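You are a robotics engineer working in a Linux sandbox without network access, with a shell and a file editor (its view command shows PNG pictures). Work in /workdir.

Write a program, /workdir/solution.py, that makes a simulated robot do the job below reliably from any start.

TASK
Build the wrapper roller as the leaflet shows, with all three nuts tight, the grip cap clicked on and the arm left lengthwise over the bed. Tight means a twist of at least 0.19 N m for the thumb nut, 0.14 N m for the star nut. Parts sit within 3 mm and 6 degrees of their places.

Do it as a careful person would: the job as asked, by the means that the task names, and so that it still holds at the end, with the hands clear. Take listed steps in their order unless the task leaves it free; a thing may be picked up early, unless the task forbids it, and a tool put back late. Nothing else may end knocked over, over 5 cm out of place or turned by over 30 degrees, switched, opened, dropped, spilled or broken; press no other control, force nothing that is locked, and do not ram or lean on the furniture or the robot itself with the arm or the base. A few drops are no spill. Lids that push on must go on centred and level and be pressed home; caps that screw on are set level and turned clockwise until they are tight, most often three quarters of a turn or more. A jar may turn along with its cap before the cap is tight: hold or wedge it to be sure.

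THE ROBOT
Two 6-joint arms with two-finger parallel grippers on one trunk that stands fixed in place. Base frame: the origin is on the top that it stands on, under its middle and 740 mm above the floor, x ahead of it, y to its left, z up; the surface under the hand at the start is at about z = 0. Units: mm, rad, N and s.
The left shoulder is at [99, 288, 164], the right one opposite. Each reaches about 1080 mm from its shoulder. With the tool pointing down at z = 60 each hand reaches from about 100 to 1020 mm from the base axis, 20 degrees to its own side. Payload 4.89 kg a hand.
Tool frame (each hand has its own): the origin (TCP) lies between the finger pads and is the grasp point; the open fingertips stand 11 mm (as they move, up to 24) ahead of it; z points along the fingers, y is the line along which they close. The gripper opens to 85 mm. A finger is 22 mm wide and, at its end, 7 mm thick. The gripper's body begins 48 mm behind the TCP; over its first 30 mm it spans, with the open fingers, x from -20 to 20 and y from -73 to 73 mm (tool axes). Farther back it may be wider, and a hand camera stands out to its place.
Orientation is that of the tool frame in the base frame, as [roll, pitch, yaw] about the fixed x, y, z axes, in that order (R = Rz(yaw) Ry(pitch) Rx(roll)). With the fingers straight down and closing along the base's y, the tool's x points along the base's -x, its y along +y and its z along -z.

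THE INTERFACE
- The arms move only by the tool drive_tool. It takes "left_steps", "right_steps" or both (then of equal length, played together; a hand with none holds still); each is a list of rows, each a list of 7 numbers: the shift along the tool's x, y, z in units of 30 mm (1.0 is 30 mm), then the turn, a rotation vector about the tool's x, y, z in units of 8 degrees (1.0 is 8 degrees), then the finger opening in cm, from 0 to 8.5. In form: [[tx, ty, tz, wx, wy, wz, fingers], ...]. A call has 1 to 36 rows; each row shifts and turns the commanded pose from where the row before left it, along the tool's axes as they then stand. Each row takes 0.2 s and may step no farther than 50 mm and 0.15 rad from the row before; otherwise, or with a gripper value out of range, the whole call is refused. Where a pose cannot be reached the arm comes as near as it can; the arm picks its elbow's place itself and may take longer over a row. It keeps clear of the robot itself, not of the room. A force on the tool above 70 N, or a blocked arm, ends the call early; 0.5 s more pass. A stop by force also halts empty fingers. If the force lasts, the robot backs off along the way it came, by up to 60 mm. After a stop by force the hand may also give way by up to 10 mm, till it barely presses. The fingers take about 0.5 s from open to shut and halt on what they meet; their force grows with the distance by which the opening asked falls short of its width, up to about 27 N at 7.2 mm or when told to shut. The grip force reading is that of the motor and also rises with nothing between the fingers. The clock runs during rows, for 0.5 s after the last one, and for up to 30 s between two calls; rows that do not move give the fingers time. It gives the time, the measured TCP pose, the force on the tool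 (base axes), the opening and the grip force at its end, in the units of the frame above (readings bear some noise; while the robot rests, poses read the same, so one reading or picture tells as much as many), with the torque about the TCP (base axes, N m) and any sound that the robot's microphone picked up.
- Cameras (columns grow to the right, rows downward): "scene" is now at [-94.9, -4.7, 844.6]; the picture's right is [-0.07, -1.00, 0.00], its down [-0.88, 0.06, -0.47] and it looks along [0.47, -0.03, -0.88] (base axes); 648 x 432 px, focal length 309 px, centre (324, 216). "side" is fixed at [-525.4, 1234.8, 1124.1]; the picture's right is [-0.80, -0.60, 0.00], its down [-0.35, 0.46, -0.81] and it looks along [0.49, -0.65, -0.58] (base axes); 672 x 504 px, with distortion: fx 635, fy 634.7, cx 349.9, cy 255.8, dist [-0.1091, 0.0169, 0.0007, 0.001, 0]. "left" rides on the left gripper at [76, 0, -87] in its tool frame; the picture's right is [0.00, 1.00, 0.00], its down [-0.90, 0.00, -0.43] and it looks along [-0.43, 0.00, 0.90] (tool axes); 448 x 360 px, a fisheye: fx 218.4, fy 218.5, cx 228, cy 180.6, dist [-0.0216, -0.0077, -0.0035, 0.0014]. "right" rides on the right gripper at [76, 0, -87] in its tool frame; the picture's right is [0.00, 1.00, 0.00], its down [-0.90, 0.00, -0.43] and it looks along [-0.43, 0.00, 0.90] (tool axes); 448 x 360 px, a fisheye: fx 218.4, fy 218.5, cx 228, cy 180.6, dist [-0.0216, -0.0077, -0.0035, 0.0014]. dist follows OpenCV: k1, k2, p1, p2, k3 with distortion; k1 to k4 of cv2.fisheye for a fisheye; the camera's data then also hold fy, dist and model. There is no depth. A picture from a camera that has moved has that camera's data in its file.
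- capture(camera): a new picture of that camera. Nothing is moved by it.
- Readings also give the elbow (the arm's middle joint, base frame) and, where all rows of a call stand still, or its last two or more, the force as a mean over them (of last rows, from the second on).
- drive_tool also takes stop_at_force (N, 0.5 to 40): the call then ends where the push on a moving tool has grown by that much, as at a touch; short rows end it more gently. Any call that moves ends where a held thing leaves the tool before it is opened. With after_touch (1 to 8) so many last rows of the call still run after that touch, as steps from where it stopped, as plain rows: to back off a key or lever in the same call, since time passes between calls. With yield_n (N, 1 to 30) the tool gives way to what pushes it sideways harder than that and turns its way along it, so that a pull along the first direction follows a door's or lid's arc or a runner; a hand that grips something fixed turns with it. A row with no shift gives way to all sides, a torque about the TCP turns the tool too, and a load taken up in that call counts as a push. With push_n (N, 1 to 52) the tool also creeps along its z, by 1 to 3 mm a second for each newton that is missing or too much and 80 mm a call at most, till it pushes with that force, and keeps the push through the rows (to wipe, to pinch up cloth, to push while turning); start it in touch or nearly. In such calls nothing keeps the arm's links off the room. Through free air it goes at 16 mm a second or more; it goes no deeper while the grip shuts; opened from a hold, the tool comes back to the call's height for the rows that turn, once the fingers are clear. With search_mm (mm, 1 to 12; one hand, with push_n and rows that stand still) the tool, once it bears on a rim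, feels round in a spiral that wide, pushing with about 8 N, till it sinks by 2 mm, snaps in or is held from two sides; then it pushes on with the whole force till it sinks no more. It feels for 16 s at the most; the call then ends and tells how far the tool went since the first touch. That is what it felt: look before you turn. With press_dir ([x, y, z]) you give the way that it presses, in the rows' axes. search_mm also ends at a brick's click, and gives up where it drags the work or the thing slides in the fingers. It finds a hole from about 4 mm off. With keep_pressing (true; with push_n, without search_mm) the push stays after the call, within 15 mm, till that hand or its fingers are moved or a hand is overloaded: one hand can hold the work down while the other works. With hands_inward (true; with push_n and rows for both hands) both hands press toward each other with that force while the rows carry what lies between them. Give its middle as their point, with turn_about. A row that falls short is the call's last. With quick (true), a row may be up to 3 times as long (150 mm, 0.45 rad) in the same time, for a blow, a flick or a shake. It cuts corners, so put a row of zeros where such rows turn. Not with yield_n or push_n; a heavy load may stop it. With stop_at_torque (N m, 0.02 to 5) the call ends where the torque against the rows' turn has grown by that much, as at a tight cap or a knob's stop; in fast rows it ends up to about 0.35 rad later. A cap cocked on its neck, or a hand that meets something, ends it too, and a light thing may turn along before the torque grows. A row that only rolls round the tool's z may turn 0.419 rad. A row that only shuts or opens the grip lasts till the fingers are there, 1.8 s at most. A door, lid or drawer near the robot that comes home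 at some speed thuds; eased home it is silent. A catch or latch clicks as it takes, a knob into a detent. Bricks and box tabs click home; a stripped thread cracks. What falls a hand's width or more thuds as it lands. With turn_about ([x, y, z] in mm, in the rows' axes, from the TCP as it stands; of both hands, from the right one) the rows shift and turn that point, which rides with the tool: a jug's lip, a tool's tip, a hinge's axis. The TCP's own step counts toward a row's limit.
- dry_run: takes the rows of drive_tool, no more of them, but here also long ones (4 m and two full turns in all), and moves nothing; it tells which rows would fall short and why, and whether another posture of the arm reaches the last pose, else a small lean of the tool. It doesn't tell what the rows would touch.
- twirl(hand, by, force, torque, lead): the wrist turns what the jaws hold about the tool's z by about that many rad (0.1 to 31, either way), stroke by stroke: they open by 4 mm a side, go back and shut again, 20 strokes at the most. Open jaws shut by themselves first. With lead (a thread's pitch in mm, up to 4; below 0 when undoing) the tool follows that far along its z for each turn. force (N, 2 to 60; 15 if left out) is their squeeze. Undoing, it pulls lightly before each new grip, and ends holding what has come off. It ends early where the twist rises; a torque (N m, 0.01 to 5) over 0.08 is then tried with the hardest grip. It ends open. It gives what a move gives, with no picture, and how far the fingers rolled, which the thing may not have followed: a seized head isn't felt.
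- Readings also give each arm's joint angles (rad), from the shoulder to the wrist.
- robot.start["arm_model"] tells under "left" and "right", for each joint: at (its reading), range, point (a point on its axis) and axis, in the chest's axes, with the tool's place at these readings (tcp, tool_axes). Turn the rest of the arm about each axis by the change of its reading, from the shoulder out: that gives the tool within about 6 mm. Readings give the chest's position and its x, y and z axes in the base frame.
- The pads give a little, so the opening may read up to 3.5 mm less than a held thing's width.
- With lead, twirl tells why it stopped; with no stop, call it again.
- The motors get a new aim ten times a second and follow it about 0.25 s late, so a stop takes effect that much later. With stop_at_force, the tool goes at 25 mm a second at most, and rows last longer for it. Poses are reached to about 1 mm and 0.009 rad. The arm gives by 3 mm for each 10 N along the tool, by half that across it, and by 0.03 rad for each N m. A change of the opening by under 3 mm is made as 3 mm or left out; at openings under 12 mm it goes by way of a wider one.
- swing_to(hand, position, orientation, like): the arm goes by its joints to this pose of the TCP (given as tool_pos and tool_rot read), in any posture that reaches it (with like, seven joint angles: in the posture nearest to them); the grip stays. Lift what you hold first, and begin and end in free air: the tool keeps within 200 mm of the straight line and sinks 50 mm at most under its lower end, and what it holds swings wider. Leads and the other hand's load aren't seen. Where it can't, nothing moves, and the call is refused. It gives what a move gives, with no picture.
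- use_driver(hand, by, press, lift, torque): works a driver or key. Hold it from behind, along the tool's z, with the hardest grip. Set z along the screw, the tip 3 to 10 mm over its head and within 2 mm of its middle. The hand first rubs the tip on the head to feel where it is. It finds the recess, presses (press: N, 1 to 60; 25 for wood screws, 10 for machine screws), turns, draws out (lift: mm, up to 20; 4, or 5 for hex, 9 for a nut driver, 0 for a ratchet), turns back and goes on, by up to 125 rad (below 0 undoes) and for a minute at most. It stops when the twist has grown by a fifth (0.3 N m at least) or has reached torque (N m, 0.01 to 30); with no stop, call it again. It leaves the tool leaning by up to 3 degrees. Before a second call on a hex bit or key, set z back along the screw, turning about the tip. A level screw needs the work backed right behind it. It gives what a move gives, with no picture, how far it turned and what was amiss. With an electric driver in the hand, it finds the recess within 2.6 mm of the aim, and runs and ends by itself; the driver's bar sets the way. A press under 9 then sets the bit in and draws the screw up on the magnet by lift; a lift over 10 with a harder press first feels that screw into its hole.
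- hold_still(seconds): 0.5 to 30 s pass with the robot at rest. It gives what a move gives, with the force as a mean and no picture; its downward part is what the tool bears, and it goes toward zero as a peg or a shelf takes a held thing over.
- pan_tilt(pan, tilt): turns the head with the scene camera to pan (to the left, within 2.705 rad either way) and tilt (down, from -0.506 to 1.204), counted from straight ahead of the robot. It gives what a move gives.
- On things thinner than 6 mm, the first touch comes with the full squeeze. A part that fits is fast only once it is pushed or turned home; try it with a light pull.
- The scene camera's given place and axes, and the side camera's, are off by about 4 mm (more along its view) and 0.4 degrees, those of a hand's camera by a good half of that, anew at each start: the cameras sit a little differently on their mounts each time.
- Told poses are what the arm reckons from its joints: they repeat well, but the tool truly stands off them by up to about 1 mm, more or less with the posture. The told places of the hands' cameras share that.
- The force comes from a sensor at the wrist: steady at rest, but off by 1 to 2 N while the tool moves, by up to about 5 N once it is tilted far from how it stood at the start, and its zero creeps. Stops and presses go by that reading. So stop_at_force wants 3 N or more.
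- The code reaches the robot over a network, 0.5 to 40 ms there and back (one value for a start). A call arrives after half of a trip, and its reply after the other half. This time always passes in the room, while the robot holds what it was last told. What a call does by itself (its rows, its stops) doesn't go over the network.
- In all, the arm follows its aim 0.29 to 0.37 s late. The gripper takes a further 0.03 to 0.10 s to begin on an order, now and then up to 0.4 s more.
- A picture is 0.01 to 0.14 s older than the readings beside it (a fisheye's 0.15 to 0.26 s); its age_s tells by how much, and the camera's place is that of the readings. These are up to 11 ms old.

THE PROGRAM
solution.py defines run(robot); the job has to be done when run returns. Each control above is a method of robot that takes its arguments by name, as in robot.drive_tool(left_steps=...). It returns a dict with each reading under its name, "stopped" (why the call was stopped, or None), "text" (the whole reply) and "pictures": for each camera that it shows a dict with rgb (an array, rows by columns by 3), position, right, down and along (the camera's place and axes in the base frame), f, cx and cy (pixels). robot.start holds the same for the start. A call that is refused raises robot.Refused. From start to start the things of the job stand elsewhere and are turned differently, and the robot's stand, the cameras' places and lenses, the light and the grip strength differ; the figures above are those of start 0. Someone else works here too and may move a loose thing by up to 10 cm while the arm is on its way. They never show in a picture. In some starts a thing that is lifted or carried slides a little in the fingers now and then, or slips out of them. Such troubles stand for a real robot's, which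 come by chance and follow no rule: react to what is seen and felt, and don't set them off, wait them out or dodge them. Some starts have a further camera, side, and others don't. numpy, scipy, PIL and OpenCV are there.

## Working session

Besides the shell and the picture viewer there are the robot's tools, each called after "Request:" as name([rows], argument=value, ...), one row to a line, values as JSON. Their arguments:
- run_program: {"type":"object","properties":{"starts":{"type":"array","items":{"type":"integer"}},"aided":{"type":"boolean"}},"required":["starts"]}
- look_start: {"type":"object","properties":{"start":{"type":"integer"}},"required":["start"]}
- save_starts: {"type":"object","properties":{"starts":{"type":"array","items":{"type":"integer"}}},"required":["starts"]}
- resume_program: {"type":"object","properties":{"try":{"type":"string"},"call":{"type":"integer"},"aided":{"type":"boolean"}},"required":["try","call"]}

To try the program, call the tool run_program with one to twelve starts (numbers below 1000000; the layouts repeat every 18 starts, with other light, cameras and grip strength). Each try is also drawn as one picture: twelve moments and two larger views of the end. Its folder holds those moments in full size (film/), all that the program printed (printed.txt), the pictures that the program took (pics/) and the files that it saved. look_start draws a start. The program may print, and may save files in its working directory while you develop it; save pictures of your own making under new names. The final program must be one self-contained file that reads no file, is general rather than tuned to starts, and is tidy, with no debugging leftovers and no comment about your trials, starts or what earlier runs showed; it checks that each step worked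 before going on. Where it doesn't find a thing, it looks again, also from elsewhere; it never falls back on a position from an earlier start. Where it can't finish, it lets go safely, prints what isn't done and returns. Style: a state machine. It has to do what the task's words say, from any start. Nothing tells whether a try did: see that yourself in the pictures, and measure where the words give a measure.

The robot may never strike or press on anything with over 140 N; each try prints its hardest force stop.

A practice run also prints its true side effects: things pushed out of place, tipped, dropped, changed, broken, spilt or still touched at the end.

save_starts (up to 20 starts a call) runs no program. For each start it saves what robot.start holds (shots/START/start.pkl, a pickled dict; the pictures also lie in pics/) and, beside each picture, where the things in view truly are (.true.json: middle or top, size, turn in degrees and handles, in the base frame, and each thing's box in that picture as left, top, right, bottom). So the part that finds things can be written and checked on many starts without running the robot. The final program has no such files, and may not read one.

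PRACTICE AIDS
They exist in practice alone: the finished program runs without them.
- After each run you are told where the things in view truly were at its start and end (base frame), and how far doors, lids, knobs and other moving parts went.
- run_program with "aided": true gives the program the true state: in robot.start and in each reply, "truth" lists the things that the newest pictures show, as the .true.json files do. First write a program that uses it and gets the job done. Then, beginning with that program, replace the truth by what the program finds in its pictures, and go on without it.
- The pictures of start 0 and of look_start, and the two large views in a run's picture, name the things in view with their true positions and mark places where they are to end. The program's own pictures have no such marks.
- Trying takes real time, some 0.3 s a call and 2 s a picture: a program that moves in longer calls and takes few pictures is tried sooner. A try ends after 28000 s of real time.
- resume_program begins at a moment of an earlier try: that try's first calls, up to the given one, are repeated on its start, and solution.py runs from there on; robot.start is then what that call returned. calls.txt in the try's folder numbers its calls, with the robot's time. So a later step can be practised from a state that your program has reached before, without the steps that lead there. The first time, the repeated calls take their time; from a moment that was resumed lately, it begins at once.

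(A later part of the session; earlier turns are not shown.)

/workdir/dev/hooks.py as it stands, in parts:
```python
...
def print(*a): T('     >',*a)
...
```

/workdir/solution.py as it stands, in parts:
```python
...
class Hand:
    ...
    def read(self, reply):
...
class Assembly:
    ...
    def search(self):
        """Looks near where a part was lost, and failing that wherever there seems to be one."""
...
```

```bash
cd /workdir; sed -n 1620,2120p solution.py
```

```text
            return hand.brushes(pose, self.bench.things()), -min(gap, 130)

        return sorted([hand.rest(45 * DEG), hand.rest(110 * DEG), hand.rest(0, 600)], key=drawbacks)

    def use(self, hand, spot=None, rest=None):
        """Only one hand works at a time; the other waits out of its way."""
        other = self.other(hand)
        rest = self.rest_poses(other, spot)[0] if rest is None else rest
        if apart(other.pose, rest) > 20:
            other.opening = FULL_OPENING
            if not other.try_travel(rest, self.bench.room(idle=Shape()), tries=3):
                hand.try_travel(self.rest_poses(hand)[0], self.bench.room(idle=Shape()), tries=6)
                other.travel(rest, self.bench.room(idle=Shape()))
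        self.hand, self.bench.idle = hand, other.body(rest)
        return hand

    def nearest_hand(self, point):
        return self.use(min(self.hands, key=lambda hand: np.linalg.norm(hand.shoulder - point)), point)

    def look_around(self):
        """Pictures of the whole table, each time from other places."""
        self.views = []
        offset = np.minimum(next(self.survey_offsets), 70 if self.bench.leaflet is None else np.inf)
        for hand in self.hands:
            self.use(hand).opening = FULL_OPENING
            ys = (540, 310, 80) if hand.side == "left" else (-580, -350, -120)
            for spot in [(450, y) for y in ys] + [(220, y) for y in ys[:0:-1]] + [(260, ys[0])]:
                tool = turn(y=15 * DEG) @ DOWN
                pose = shift(*spot + offset, 400) @ shift(*-apply(tool, MOUNT[:3, 3])) @ tool
                if hand.try_travel(pose, self.bench.room()):
                    self.views.append((hand, hand.look()))
        return [view for _, view in self.views]

    def look_at(self, point, stances):
        """Pictures of a point from those stances that the hand can take: a roll, a lean, a distance."""
        hand = self.hand
        hand.opening = FULL_OPENING
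        heading = hand.posture(shift(*point) @ DOWN)[0]
        for roll, lean, back in stances:
            toward, room = place(*point, heading + roll * DEG) @ turn(y=lean * DEG) @ DOWN, self.bench.room()
            poses = [toward @ shift(z=-back - more) for more in (0, 25, 50, 100)]
            clear = [pose for pose, gaps in zip(poses, hand.gaps(poses, FULL_OPENING, room)) if gaps.min() > 12]
            if any(hand.try_travel(pose, room) for pose in clear):
                yield hand.look()

    def look_down(self, point, back, count):
        stances = [(roll, 0, back) for roll in (0, 90, -90, 150)] + [(0, -25, back), (0, 20, back)]
        return list(itertools.islice(self.look_at(point, stances), count))

    def sort_out(self, views, kinds):
        """Notes the parts of these kinds that the views show lying as they were laid out."""
        bench, views = self.bench, self.bench.masked(views)
        found = distinct([part for kind in kinds
                          for part in find_parts(views, kind, [kind.first_rest()], bench.unknown)])
        for kind in kinds:
            wanted = sum(step.kind is kind for step in self.todo)
            bench.loose += [part for part in found if part.kind is kind and part.score > 0.45][:wanted]

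    def find_seat(self, view):
        self.surveyed = self.bench.locate(view, self.step)
        if not self.surveyed:
            raise Setback(f"the seat of the {self.step.name} is not where it was")

    def holding(self):
        return self.held is not None and abs(self.hand.width - self.width) < 6

    def take_hold(self, tool):
        """Feels its way to a pose at which the part lies between the fingers, and shuts them."""
        if self.hand.feel((tool - self.hand.pose)[:3, 3], 8, 5):
            raise Setback(f"the fingers met something on the way to the {self.part.kind.name}")
        self.hand.set_fingers(self.width - 12 if self.width > 40 else 0.0)
        if not -4.5 < self.hand.width - self.width < 3:
            raise Setback(f"the fingers closed to {self.hand.width:.0f} mm on the {self.part.kind.name}")

    def let_go(self, wider):
        """Opens the fingers a little and draws the hand back."""
        self.hand.set_fingers(self.hand.width + wider)
        self.held = None
        self.hand.draw_back((LOOK_BACK, HOVER, HOVER / 2), self.bench.room())

    # States

    def survey(self):
        bench = self.bench
        for hand in self.hands * (bench.bed is None):
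            hand.move(raised(hand.pose, max(0.0, 330 - hand.pose[2, 3])))
        views = self.look_around()
        bed = find_bed(views, bench.bed)
        if bench.leaflet is None:
            bench.leaflet = find_leaflet(views, bed)
        bench.move_bed(bed)
        if bench.arm is not None:
            bench.find_swing(views)
        self.surveyed = True
        if self.calibrated:
            return State.FIND
        bench.loose = []
        self.sort_out(views, [ARM])
        if not bench.loose:
            raise Setback("the swing arm was not found")
        return State.CALIBRATE

    def calibrate(self):
        arm, = self.bench.loose
        stances = (-135, 0, 80), (-90, 20, 170), (-45, 0, 80), (45, 0, 80), (90, -15, 150), (135, 0, 80)
        for hand in self.hands[::-1]:
            spots = {fork: apply(arm.pose, (fork, 0, FORK_TOP)) for fork in FORKS}
            forks = sorted(FORKS, key=lambda fork: abs(np.hypot(*(spots[fork] - hand.shoulder)[:2]) - 450))
            for rest, fork in itertools.product(self.rest_poses(self.other(hand), spots[forks[0]]), forks):
                self.use(hand, rest=rest)
                views = list(self.look_at(spots[fork], stances))
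                if len(views) >= 4:
                    hand.mount, arm.pose = find_mount(views, arm, fork)
                    break
        self.calibrated, self.setbacks = True, 0
        for hand, view in self.views:
            view.correct(hand.mount)
        self.sort_out([view for _, view in self.views], [kind for kind in KINDS.values() if kind is not ARM])
        return State.FIND

    def find(self):
        if not (self.surveyed and self.calibrated):
            return State.SURVEY
        if not self.todo:
            return State.INSPECT
        parts = self.bench.all_loose(self.step.kind)
        if self.lost_at is not None or not parts:
            return State.SEARCH
        self.part = max(parts, key=lambda part: part.score)
        return State.PLAN

    def rests(self, kind):
        """How a part may lie on its stand, on the table or on the bed."""
        rests = [raised(kind.rest(up), height) for up in kind.ups for height in (0, BED_TOP)]
        return rests + [kind.first_rest()] * bool(kind.stand)

    def search_near(self, point):
        """The step's part, if close pictures show it near a point: lying about, or on the way to its seat."""
        step, kind, seat = self.step, self.step.kind, self.bench.seat(self.step)
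        self.nearest_hand(point)
        views = self.bench.masked(self.look_down(point * (1, 1, 0), 150, 3))
        found = [part for view in views for part in sightings(view, kind, self.rests(kind), self.bench.unknown)]
        found = sorted(found, key=lambda part: -part.score)[:12]
        if np.hypot(*(apply(seat, kind.middle()) - point)[:2]) < 90:
            yaws = (0, 20, 40) if kind.fold == 6 else (0,)
            found += [Part(kind, raised(seat, height) @ turn(z=yaw * DEG))
                      for height in np.arange(0, step.entry + 3, 3) for yaw in yaws]
        return pinpoint(views, found) if views else None

    def search(self):
        """Looks near where a part was lost, and failing that wherever there seems to be one."""
        step, kind, point, self.lost_at = self.step, self.step.kind, self.lost_at, None
        part = None if point is None else self.search_near(point)
        if part is None:
            rests = self.rests(kind) if self.setbacks else [kind.first_rest()]
            leads = find_parts(self.bench.masked(self.look_around()), kind, rests, self.bench.unknown)
            part = next(filter(None, (self.search_near(lead.middle()) for lead in leads[:5])), None)
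        if part is None and not self.bench.all_loose(kind):
            raise Setback(f"no {kind.name} is in sight")
        if part is not None and not step.torque and self.seated(part.pose):
            return self.step_done(part.pose)
        self.bench.loose += [part] * (part is not None)
        return State.FIND

    def plan(self):
        """A part that has tumbled, or that no grasp takes to its seat, is first put down elsewhere."""
        part, up = self.part, lying(self.part.pose)
        if up == UP and self.choose_grasp(self.step):
            return State.PICK
        self.detours += 1
        for new in ((up,) if up == UP else (next_up(part.kind, up), up)) * (self.detours <= MOST_DETOURS):
            for spot in self.bench.free_spots(part, new):
                step = self.bench.aside(part, spot)
                if self.choose_grasp(step):
                    self.todo.insert(0, step)
                    return State.PICK
        self.bench.loose.remove(part)
        self.lost_at = part.middle()
        raise Setback(f"no hand can take the {self.step.name}")

    def choose_grasp(self, step):
        """Chooses a hand, a grasp and a goal for a step. Returns whether there is any."""
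        part, seat = self.part, self.bench.seat(step)

        def cost(choice):
            (hand, rank, _), grasp, release = choice
            far = max(np.hypot(*(point - hand.shoulder)[:2]) for point in (part.middle(), seat[:3, 3]))
            chance = 12 * max(0, self.setbacks - 1) * self.dice.random()
            return far / 20 + 25 * rank + grasp[0] + 3 * release[1] + chance

        roles = [(hand, rank, rest) for hand in self.hands
                 for rank, rest in enumerate(self.rest_poses(self.other(hand), part.middle()))]
        choices = itertools.product(roles, grasps(part, step), step.releases)
        for (hand, _, rest), (_, width, grasp), release in sorted(choices, key=cost):
            room = self.bench.room(part, self.other(hand).body(rest))
            picks = pick_options(hand, part, grasp, width + SPARE, room)
            goals = picks and place_options(hand, step, seat, release, grasp, width + 4, room)
            for pose, goal in itertools.product(picks, goals):
                self.use(hand, rest=rest)
                self.grasp, self.width, self.goal, self.gap = grasp, width, goal, release[1]
                if self.rehearse(pose @ grasp, seat @ goal @ grasp, step.entry - self.gap, room):
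                    part.pose = pose
                    return True
        return False

    def rehearse(self, take, leave, entry, room):
        """Whether the arm can fetch the part and bring it to its goal; at first with room to spare."""
        hand, load = self.hand, load_points(self.part.kind, self.grasp)
        lifted = shift(*apply(turn(z=hand.posture(take)[0]), (0 if self.setbacks else -8, 0, 14))) @ take
        stops = [backed(take, LOOK_BACK), take, lifted, backed(lifted, HOVER - 14)]
        hover = hover_pose(leave, entry)
        for there in itertools.islice(hand.routes(hand.pose, stops[0], self.width + SPARE, room), 3):
            fetch = there + [line(a, b) for a, b in zip(stops, stops[1:])]
            if hand.can_follow(fetch):
                backs = itertools.islice(hand.routes(stops[-1], hover, self.width, room, load), 6)
                return any(hand.can_follow(fetch + back + [line(hover, leave)]) for back in backs)
        return False

    def pick(self):
        hand, part, step = self.hand, self.part, self.step
        if part.kind is ARM and not step.aside:                # once held, it hides the pivot stud
            for view in self.look_down(self.bench.seat(step)[:3, 3], 100, 1):
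                self.find_seat(view)
        hand.opening = min(self.width + SPARE, FULL_OPENING)
        hand.travel(backed(part.pose @ self.grasp, LOOK_BACK), self.bench.room())
        self.bench.loose.remove(part)
        self.lost_at = part.middle()
        view = hand.look().behind(self.bench.fitted_parts())
        seen = refit(view, part, 14, np.arange(-3, 4) * 3 * DEG if part.kind.fold or lying(part.pose) != UP else (0.0,))
        if seen.quality * colour_match(view, part.kind, seen.pose) * min(1.0, seen.seen / 0.35) < 0.33:
            raise Setback(f"the {part.kind.name} is no longer where it was")
        part.pose = seen.pose
        hand.move(backed(part.pose @ self.grasp, HOVER))
        self.take_hold(part.pose @ self.grasp)
        self.held, self.lost_at = inverse(hand.pose) @ part.pose, None
        self.held = shift(y=-apply(self.held, self.grasp[:3, 3])[1]) @ self.held
        self.check_hold(hand.look(), slides=())
        if part.kind.stand:
            self.bench.stands.setdefault(part.kind.name, Shape(part.kind.stand).at(part.pose))
        off = self.off_goal()
        on_stud = not step.aside and np.hypot(*off[:2]) < 3 and off[2] < step.entry - 1
        if on_stud and (step.torque or step.push):
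            return State.FASTEN if step.torque else State.PRESS
        lifted = raised(hand.pose, max(14, on_stud * (step.entry + 5 - off[2])))
        hand.follow([line(hand.pose, lifted), line(lifted, backed(lifted, HOVER - 14))], 0.4)
        return State.CARRY

    def tool_goal(self):
        return self.bench.seat(self.step) @ self.goal @ inverse(self.held)

    def off_goal(self):
        """Where the held part is, from where it is to be let go."""
        return (self.hand.pose @ self.held - self.bench.seat(self.step) @ self.goal)[:3, 3]

    def carry(self):
        load = load_points(self.part.kind, inverse(self.held))
        self.hand.travel(hover_pose(self.tool_goal(), self.step.entry - self.gap), self.bench.room(), load)
        return State.SET_DOWN if self.step.aside else State.INSERT

    def approach(self, height):
        """Brings the held part over its goal, and then straight down to a height over it."""
        above = raised(self.tool_goal(), height)
        over = raised(above, max(0.0, self.hand.pose[2, 3] - above[2, 3]))
        self.hand.follow([line(self.hand.pose, over), line(over, above)], 0.5)

    def set_down(self):
        self.approach(min(15, self.off_goal()[2]))
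        self.hand.lower((0, 0, -2) - self.off_goal(), 4)
        self.part.pose, self.part.score = self.bench.seat(self.todo.pop(0)) @ self.goal, 1.0
        self.let_go(12)
        self.bench.loose.append(self.part)
        return State.FIND

    def check_hold(self, view, slides=(2.0, 4.5, 7.0)):
        """Sees how the part sits between the pads; it may have slid down by about one of these lengths."""
        hand, kind = self.hand, self.part.kind
        pose, frame = hand.pose @ self.held, hand.pose @ shift(z=fingertip(hand.width) - 6)
        frame = frame @ turn(y=math.atan2(-frame[2, 0], -frame[2, 2]))
        turns = [0.03, 0.05, 0.03] if kind is ARM else [0, 0, 0.03]
        fit = fine_fit([view], kind.shape, pose, [2, 0.1, 2 if kind is ARM else 0.002, *turns], frame)
        merit = fit.quality + 0.06 - 0.1 * max(0.0, np.linalg.norm((fit.pose - pose)[:3, 3]) - 0.8)
        for slide in slides * (fit.seen > 0.5):
            other = fine_fit([view], kind.shape, raised(pose, -slide), [0.1, 0.1, 2, *turns], frame)
            if other.quality > merit and other.pose[2, 3] < pose[2, 3]:
                fit, merit = other, other.quality
        if fit.quality < 0.25:
            raise Setback(f"the {kind.name} has shifted in the fingers")
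        if fit.seen > 0.5 or kind is ARM:
            self.held = inverse(hand.pose) @ fit.pose

    def insert(self):
        step, gap, view = self.step, self.gap, self.hand.look()
        self.check_hold(view)
        if step.kind is not ARM:
            self.find_seat(view.behind(step.kind.shape.at(self.hand.pose @ self.held)))
        self.approach(max(step.entry - gap, 0) + 5)
        self.hand.heard = False
        if step.kind is ARM:
            self.ease_home()
        elif step.torque or step.push:
            self.tap_home(step.entry - 6, step.entry - 2)
        else:
            self.tap_home(0.0 if gap else -2.5, step.leeway)
        return State.FASTEN if step.torque else State.PRESS if step.push else State.VERIFY

    def tap_home(self, floor, enough):
        """Lowers the held part toward `floor` mm over its goal, until it is within `enough` of
        the goal. Where it meets a rim before that, it taps around for the way in. A part that has
        slid in the fingers unseen seems to stop short, wherever it taps."""
        hand, deepest, taps, aim = self.hand, np.inf, [], np.zeros(2)
        told = hand.pose[:2, 3]                # where the tool stands while nothing pushes it aside
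        for count in range(30):
            before, told = told, self.tool_goal()[:2, 3] + aim
            hand.lower(np.r_[told - before, floor - self.off_goal()[2]], 5, rise=2.5 * bool(taps))
            strayed = hand.pose[:2, 3] - told
            if self.off_goal()[2] >= enough and count % 6 == 0:
                self.check_hold(hand.look())
            height = self.off_goal()[2]
            if height < enough or (floor < 0 and height < min(7, deepest + 1) and len(taps) > 6):
                return
            if height < deepest - 2:
                deepest, taps, middle = height, [], aim
            taps.append((told - self.tool_goal()[:2, 3] - middle, strayed, height))
            aim = middle + next_tap(taps)
        raise Setback(f"the {self.step.name} stuck {height:.0f} mm above its seat")

    def ease_home(self):
        """The swing arm would turn in the fingers if its far-off hub were pushed. It goes down in
        short steps, and gives way to the forces on the hub."""
        hand, aim, missed, rise = self.hand, np.zeros(2), [], 0.0
        height = PIVOT_SHOULDER + 2 - self.step.seat[2, 3]
        hand.lower(np.r_[aim, height] - self.off_goal(), 5)
        free_force, free_torque = hand.force, hand.torque
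        for _ in range(50):
            height = height if rise else max(height - 3.5, -0.5)
            hand.lower(np.r_[aim, height] - self.off_goal(), 5, rise)
            lever = hand.pose[:3, :3] @ self.held[:3, 3] / 1000
            along = lever * (lever @ (hand.force - free_force))
            push = (along + np.cross(hand.torque - free_torque, lever)) / (lever @ lever)
            if height < 1.5 and (push[2] > 0.6 or height < 0):
                return
            rise = 4.0 * (push[2] > 0.7)
            if rise and np.hypot(*push[:2]) < 0.7:
                missed.append((self.off_goal()[:2], np.zeros(2), 0.0))
                aim = next_tap(missed)
            else:
                aim = aim + np.clip(0.4 * push[:2], -0.9, 0.9)
            if push[2] > 1.5:
                self.check_hold(hand.look())
        raise Setback("the swing arm did not go down over the pivot stud")

    def free_rolls(self, tool, opening):
        """How far the tool can roll from a pose, anticlockwise and clockwise."""
        room, turns = self.bench.room(), np.arange(1, 35) * 10 * DEG
        limits = []
        for sense in (-1, 1):
            gaps = self.hand.gaps([tool @ turn(z=sense * a) for a in turns], opening, room)
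            limits.append(np.r_[0, turns][np.argmin([gap.min() > 0 for gap in gaps] + [False])])
        return limits

    def fasten(self):
        """Runs a nut down stroke by stroke until it bears, then twists it tight, twice, from fresh grips."""
        hand, step = self.hand, self.step
        off, opening = self.off_goal(), self.width + 8
        left = off[2]
        point = (self.bench.seat(step) @ self.grasp)[:3, 3] + off * (1, 1, 0)
        notch = (60 if step.kind.fold else 10) * DEG
        back, on = [notch * int(angle / notch + 0.01)
                    for angle in self.free_rolls(shift(*point - hand.pose[:3, 3]) @ hand.pose, opening)]
        stroke = min(back + on, 240 * DEG)
        back, stops, margin = max(0.0, stroke - on), 0, 1.7
        for count in range(45):
            hand.regrip(opening, back, point + (0, 0, max(left, 0)))
            if stops:
                torque = margin * step.torque + max(0.0, -hand.torque[2])
                back, stopped = hand.screw(min(stroke, 55 * DEG), 0.0, torque, 0.03)
                margin = margin if stopped else max(1.3, margin - 0.15)
            elif count and left > 2.5:
                back, stopped = hand.screw(stroke, 0.0, 0.12, ROW_ROLL)
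            else:
                back, stopped = hand.screw(stroke, step.pitch, 0.1, ROW_TURN)
            stops = stops + 1 if stopped else 0
            left -= step.pitch * back / (2 * math.pi)
            point[:2] += np.clip(0.08 * hand.force[:2], -0.5, 0.5)
            if stops == 3:
                return State.VERIFY
            if left < -5:
                break
        raise Setback(f"the {step.name} did not come tight")

    def press(self):
        """The pads would slide on the cap, so the shut fingertips push it until it snaps."""
        hand = self.hand
        hand.set_fingers(hand.width + 8)
        hand.move(raised(hand.pose, 16), 0.3)
        hand.set_fingers(0)
        for force in (25, 40):
            if not hand.heard:
                hand.feel(np.array([0, 0, -25]), force, 1.5)
        if not hand.heard:
            hand.drive([raised(hand.pose, -share * self.step.push / STIFFNESS) for share in np.r_[1:11, 9:-1:-2] / 10])
        if not hand.heard:
            raise Setback(f"the {self.step.name} did not click")
        return State.VERIFY

    def seated(self, pose):
        """Whether the step's part sits at its seat if it has this pose."""
        off = inverse(self.bench.seat(self.step)) @ pose
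        level = np.hypot(*off[:2, 3]) < (5 if self.step.kind is ARM else 3) and tilt_of(off) < 5 * DEG
        return level and abs(off[2, 3]) < 1.8

    def seen_at_seat(self, view, spin):
        """The pose of the step's part, turned by about `spin`, if a view shows it at its seat."""
        step, kind = self.step, self.step.kind
        if kind is not ARM:
            self.bench.locate(view.behind(kind.shape.at(self.bench.seat(step))), step)
        seat, view = self.bench.seat(step), view.behind(self.bench.fixtures())
        pose, _ = rough_fit([view], kind.shape, seat @ spin, 2, np.arange(0, 60, 5) * DEG if kind.fold == 6 else (0,))
        fit = fine_fit([view], kind.shape, pose, [1, 1, 1, 0.01, 0.01, 0.05])
        return fit.pose if fit.quality > 0.4 and self.seated(fit.pose) else None

    def step_done(self, pose):
        if self.step.kind is ARM:
            self.bench.arm = place(*pose[:2, 3], self.bench.seat(self.step)[2, 3], yaw_of(pose))
        self.bench.fitted.append(self.todo.pop(0))
        self.setbacks = self.detours = 0
        return State.FIND

    def verify(self):
        step, seat = self.step, self.bench.seat(self.step)
        spin = turn(z=yaw_of(inverse(seat) @ self.hand.pose @ self.held))
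        self.let_go(4 if self.gap else 8)
        middle = apply(seat, step.kind.middle())
        for view in itertools.chain([self.hand.look()], self.look_at(middle, [(90, 0, 110), (-90, 0, 110)])):
            pose = self.seen_at_seat(view, spin)
            if pose is not None:
                return self.step_done(pose)
        self.lost_at = middle
        raise Setback(f"the {step.name} is not at its seat")

    def inspect(self):
        middle = apply(self.bench.arm, (MIDDLE, 0, 0))
        self.nearest_hand(middle)
        self.lengthwise = abs(self.bench.find_swing(self.look_down(middle, 200, 2))) < 0.5 * DEG
        return State.FINISH if self.lengthwise else State.STRAIGHTEN

    def straighten(self):
        """Takes the roller by its wooden grip and swings it back along the bed."""
        bench, hold, handle = self.bench, HOLDS["grip"], self.bench.fitted[-2]
        self.part, self.width = Part(handle.kind, bench.seat(handle)), hold.width
        way = apply(bench.bed, (POST, 0, 0)) - apply(bench.arm, (POST, 0, 0))
        self.setbacks += 1
        hand = self.nearest_hand(self.part.middle())
        hand.opening = hold.width + SPARE
        for _, _, grasp in grasps(self.part, handle):
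            for pose in pick_options(hand, self.part, grasp, hand.opening, bench.room()):
                if hand.try_travel(backed(pose @ grasp, LOOK_BACK), bench.room()):
                    self.take_hold(pose @ grasp)
                    hand.feel(way * (1, 1, 0), 15)
                    self.let_go(10)
                    return State.INSPECT if self.setbacks < MOST_SETBACKS else State.FINISH
        raise Setback("no hand can take the roller by its grip")

    def recover(self):
        """A part that is still held goes back to where it lay; any other is looked for."""
        self.setbacks += 1
        if self.setbacks > MOST_SETBACKS:
            return State.FINISH
        hand = self.hand
        if self.holding():
            below = self.step.entry - self.gap + 10 - self.off_goal()[2]
            guided = below > 0 and np.hypot(*self.off_goal()[:2]) < 15 and not self.step.aside
            if guided and hand.feel(np.array([0, 0, below]), 15):
                return State.FASTEN if self.step.torque else State.VERIFY
            self.todo = [self.bench.aside(self.part, self.part.pose)] + self.steps_left()
            self.goal, self.gap = np.eye(4), 0.0
            return State.SET_DOWN if np.linalg.norm(self.off_goal()) < 20 else State.CARRY
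        if self.held is not None:
            self.lost_at = apply(hand.pose @ self.held, self.part.kind.middle())
        self.todo = self.steps_left()
        if hand.pose[2, 3] < 170:
            self.let_go(6)
        self.held = None
        return State.FIND

    def finish(self):
        left = [step.name for step in self.steps_left()] + ["swing arm along the bed"] * (not self.lengthwise)
        print("Not done: " + ", ".join(left) if left else "The wrapper roller is built.")
        if self.holding():
            self.hand.feel(np.array([0, 0, -self.hand.pose[2, 3]]), 4, 5)
            self.let_go(10)
        self.use(self.other(self.hand))
        return State.STOP


def run(robot):
    Assembly(robot).run()
```

View /workdir/runs/040_start105/film.png

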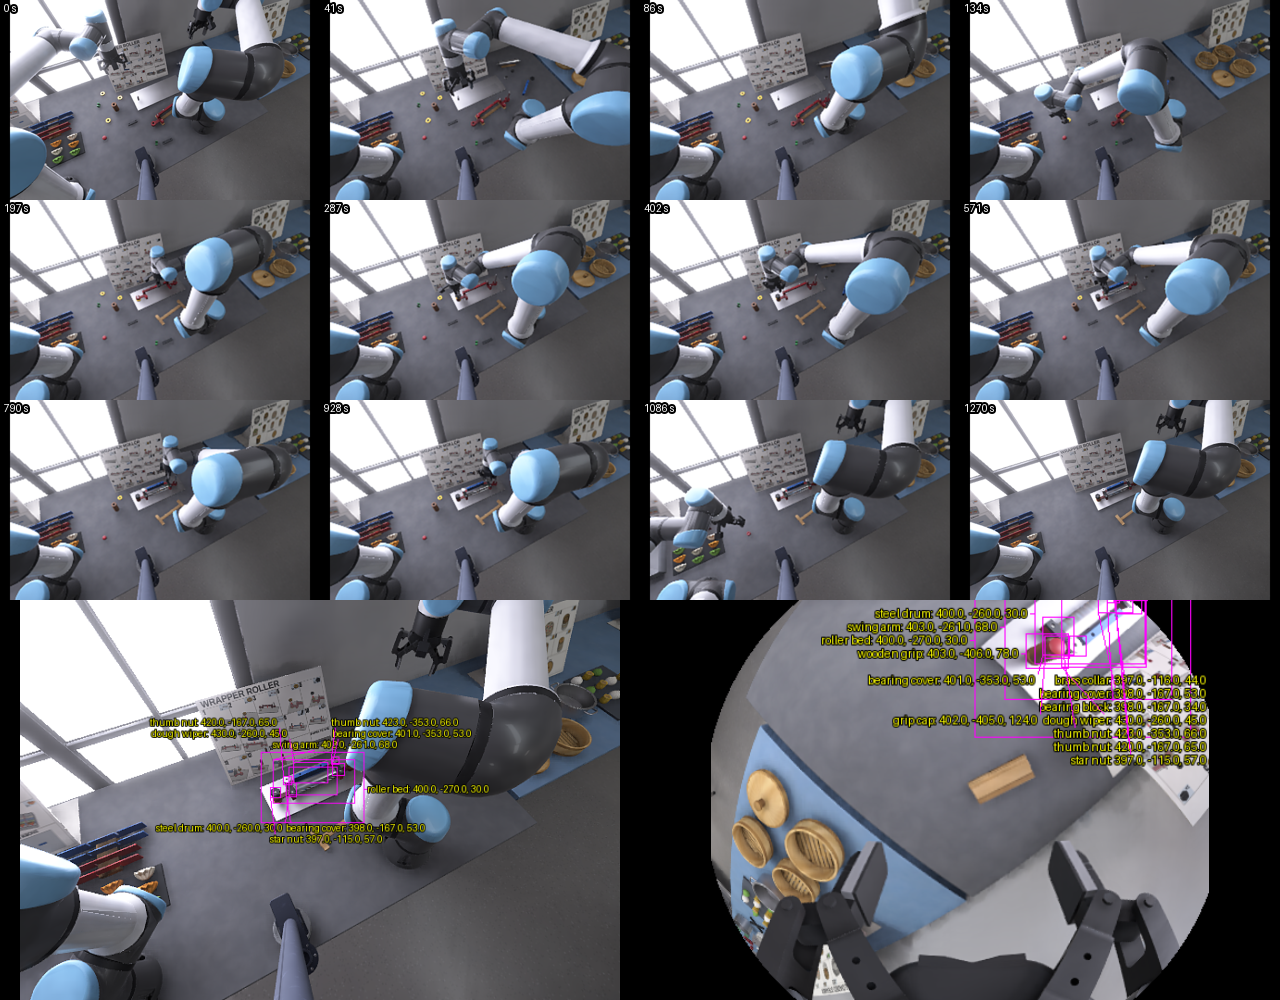

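```bash
cd /workdir; python3 - <<'E'
import glob,re
for d in sorted(glob.glob('runs/040_*')):
    L=[l for l in open(d+'/trace.txt') if "'torque'" in l]
    out=[];prev=None
    for l in L:
        m=re.search(r"'torque': (?:np.float64\()?([\d.]+)",l); t=float(m.group(1))
        if t>0.13:
            M=re.search(r"M \[([^\]]*)\]",l).group(1).split(',')[2]
            row=re.search(r"row (\d+)",l)
            out.append(f"{t:.2f}/{float(M):+.2f}/{row.group(1) if row else 'NO'}")
    print(d[5:],' '.join(out))
E
python3 -m pyflakes solution.py 2>&1 | head; awk 'length>120' solution.py | wc -l; grep -n "open(\|pickle\|DEV\|imwrite\|trial\|start 0" solution.py; cmp solution.py final_040.py && echo same
python3 - <<'E'
import ast,re,collections
src=open('/workdir/solution.py').read()
t=ast.parse(src)
names=set()
for n in ast.walk(t):
    if isinstance(n,(ast.FunctionDef,ast.ClassDef)): names.add(n.name)
    if isinstance(n,ast.Name) and isinstance(n.ctx,ast.Store): names.add(n.id)
    if isinstance(n,ast.Attribute) and isinstance(n.ctx,ast.Store): names.add(n.attr)
c=collections.Counter(re.findall(r"\w+",src))
print([n for n in names if c[n]<2])
E
```

```text
040_start100 0.25/-0.25/11 0.24/-0.25/3 0.33/-0.20/9 0.33/-0.25/10 0.33/-0.22/13 0.32/-0.25/14
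040_start101 0.24/-0.10/8 0.24/-0.23/5 0.32/-0.17/14 0.32/-0.28/17 0.32/-0.07/7 0.32/-0.17/3
040_start102 0.32/-0.17/15 0.28/-0.24/14 0.35/-0.11/20 0.34/-0.10/21 0.36/-0.08/15 0.32/-0.13/16
040_start103 0.24/-0.21/17 0.24/-0.26/3 0.32/-0.12/7 0.32/+0.06/3 0.32/-0.24/23 0.32/+0.07/3
040_start104 0.24/-0.04/12 0.24/-0.25/11 0.32/-0.23/21 0.32/-0.23/23 0.35/-0.17/12 0.37/-0.20/14
040_start105 0.25/-0.25/18 0.24/-0.20/3 0.32/-0.04/8 0.32/-0.22/9 0.32/-0.09/9 0.40/-0.05/12
040_start107 0.24/-0.06/14 0.27/-0.24/10 0.36/-0.08/12 0.32/-0.15/13 0.36/-0.14/19 0.32/-0.13/3
040_start92 0.24/+0.00/9 0.25/-0.14/6 0.32/-0.18/15 0.32/-0.22/17 0.32/+0.07/9 0.32/-0.21/8
040_start96 0.26/-0.17/7 0.25/-0.24/7 0.32/-0.17/8 0.32/-0.01/3 0.32/-0.13/9 0.32/-0.31/9
040_start99 0.24/-0.04/14 0.24/-0.26/13 0.34/-0.09/9 0.35/-0.12/10 0.32/-0.11/24 0.32/-0.11/27
python3.13: No module named pyflakes
0
same
['verify', 'set_down', '__post_init__', 'search', 'recover', 'fasten', 'straighten', 'inspect', 'pick', 'press', '__add__', 'carry', 'finish']
```

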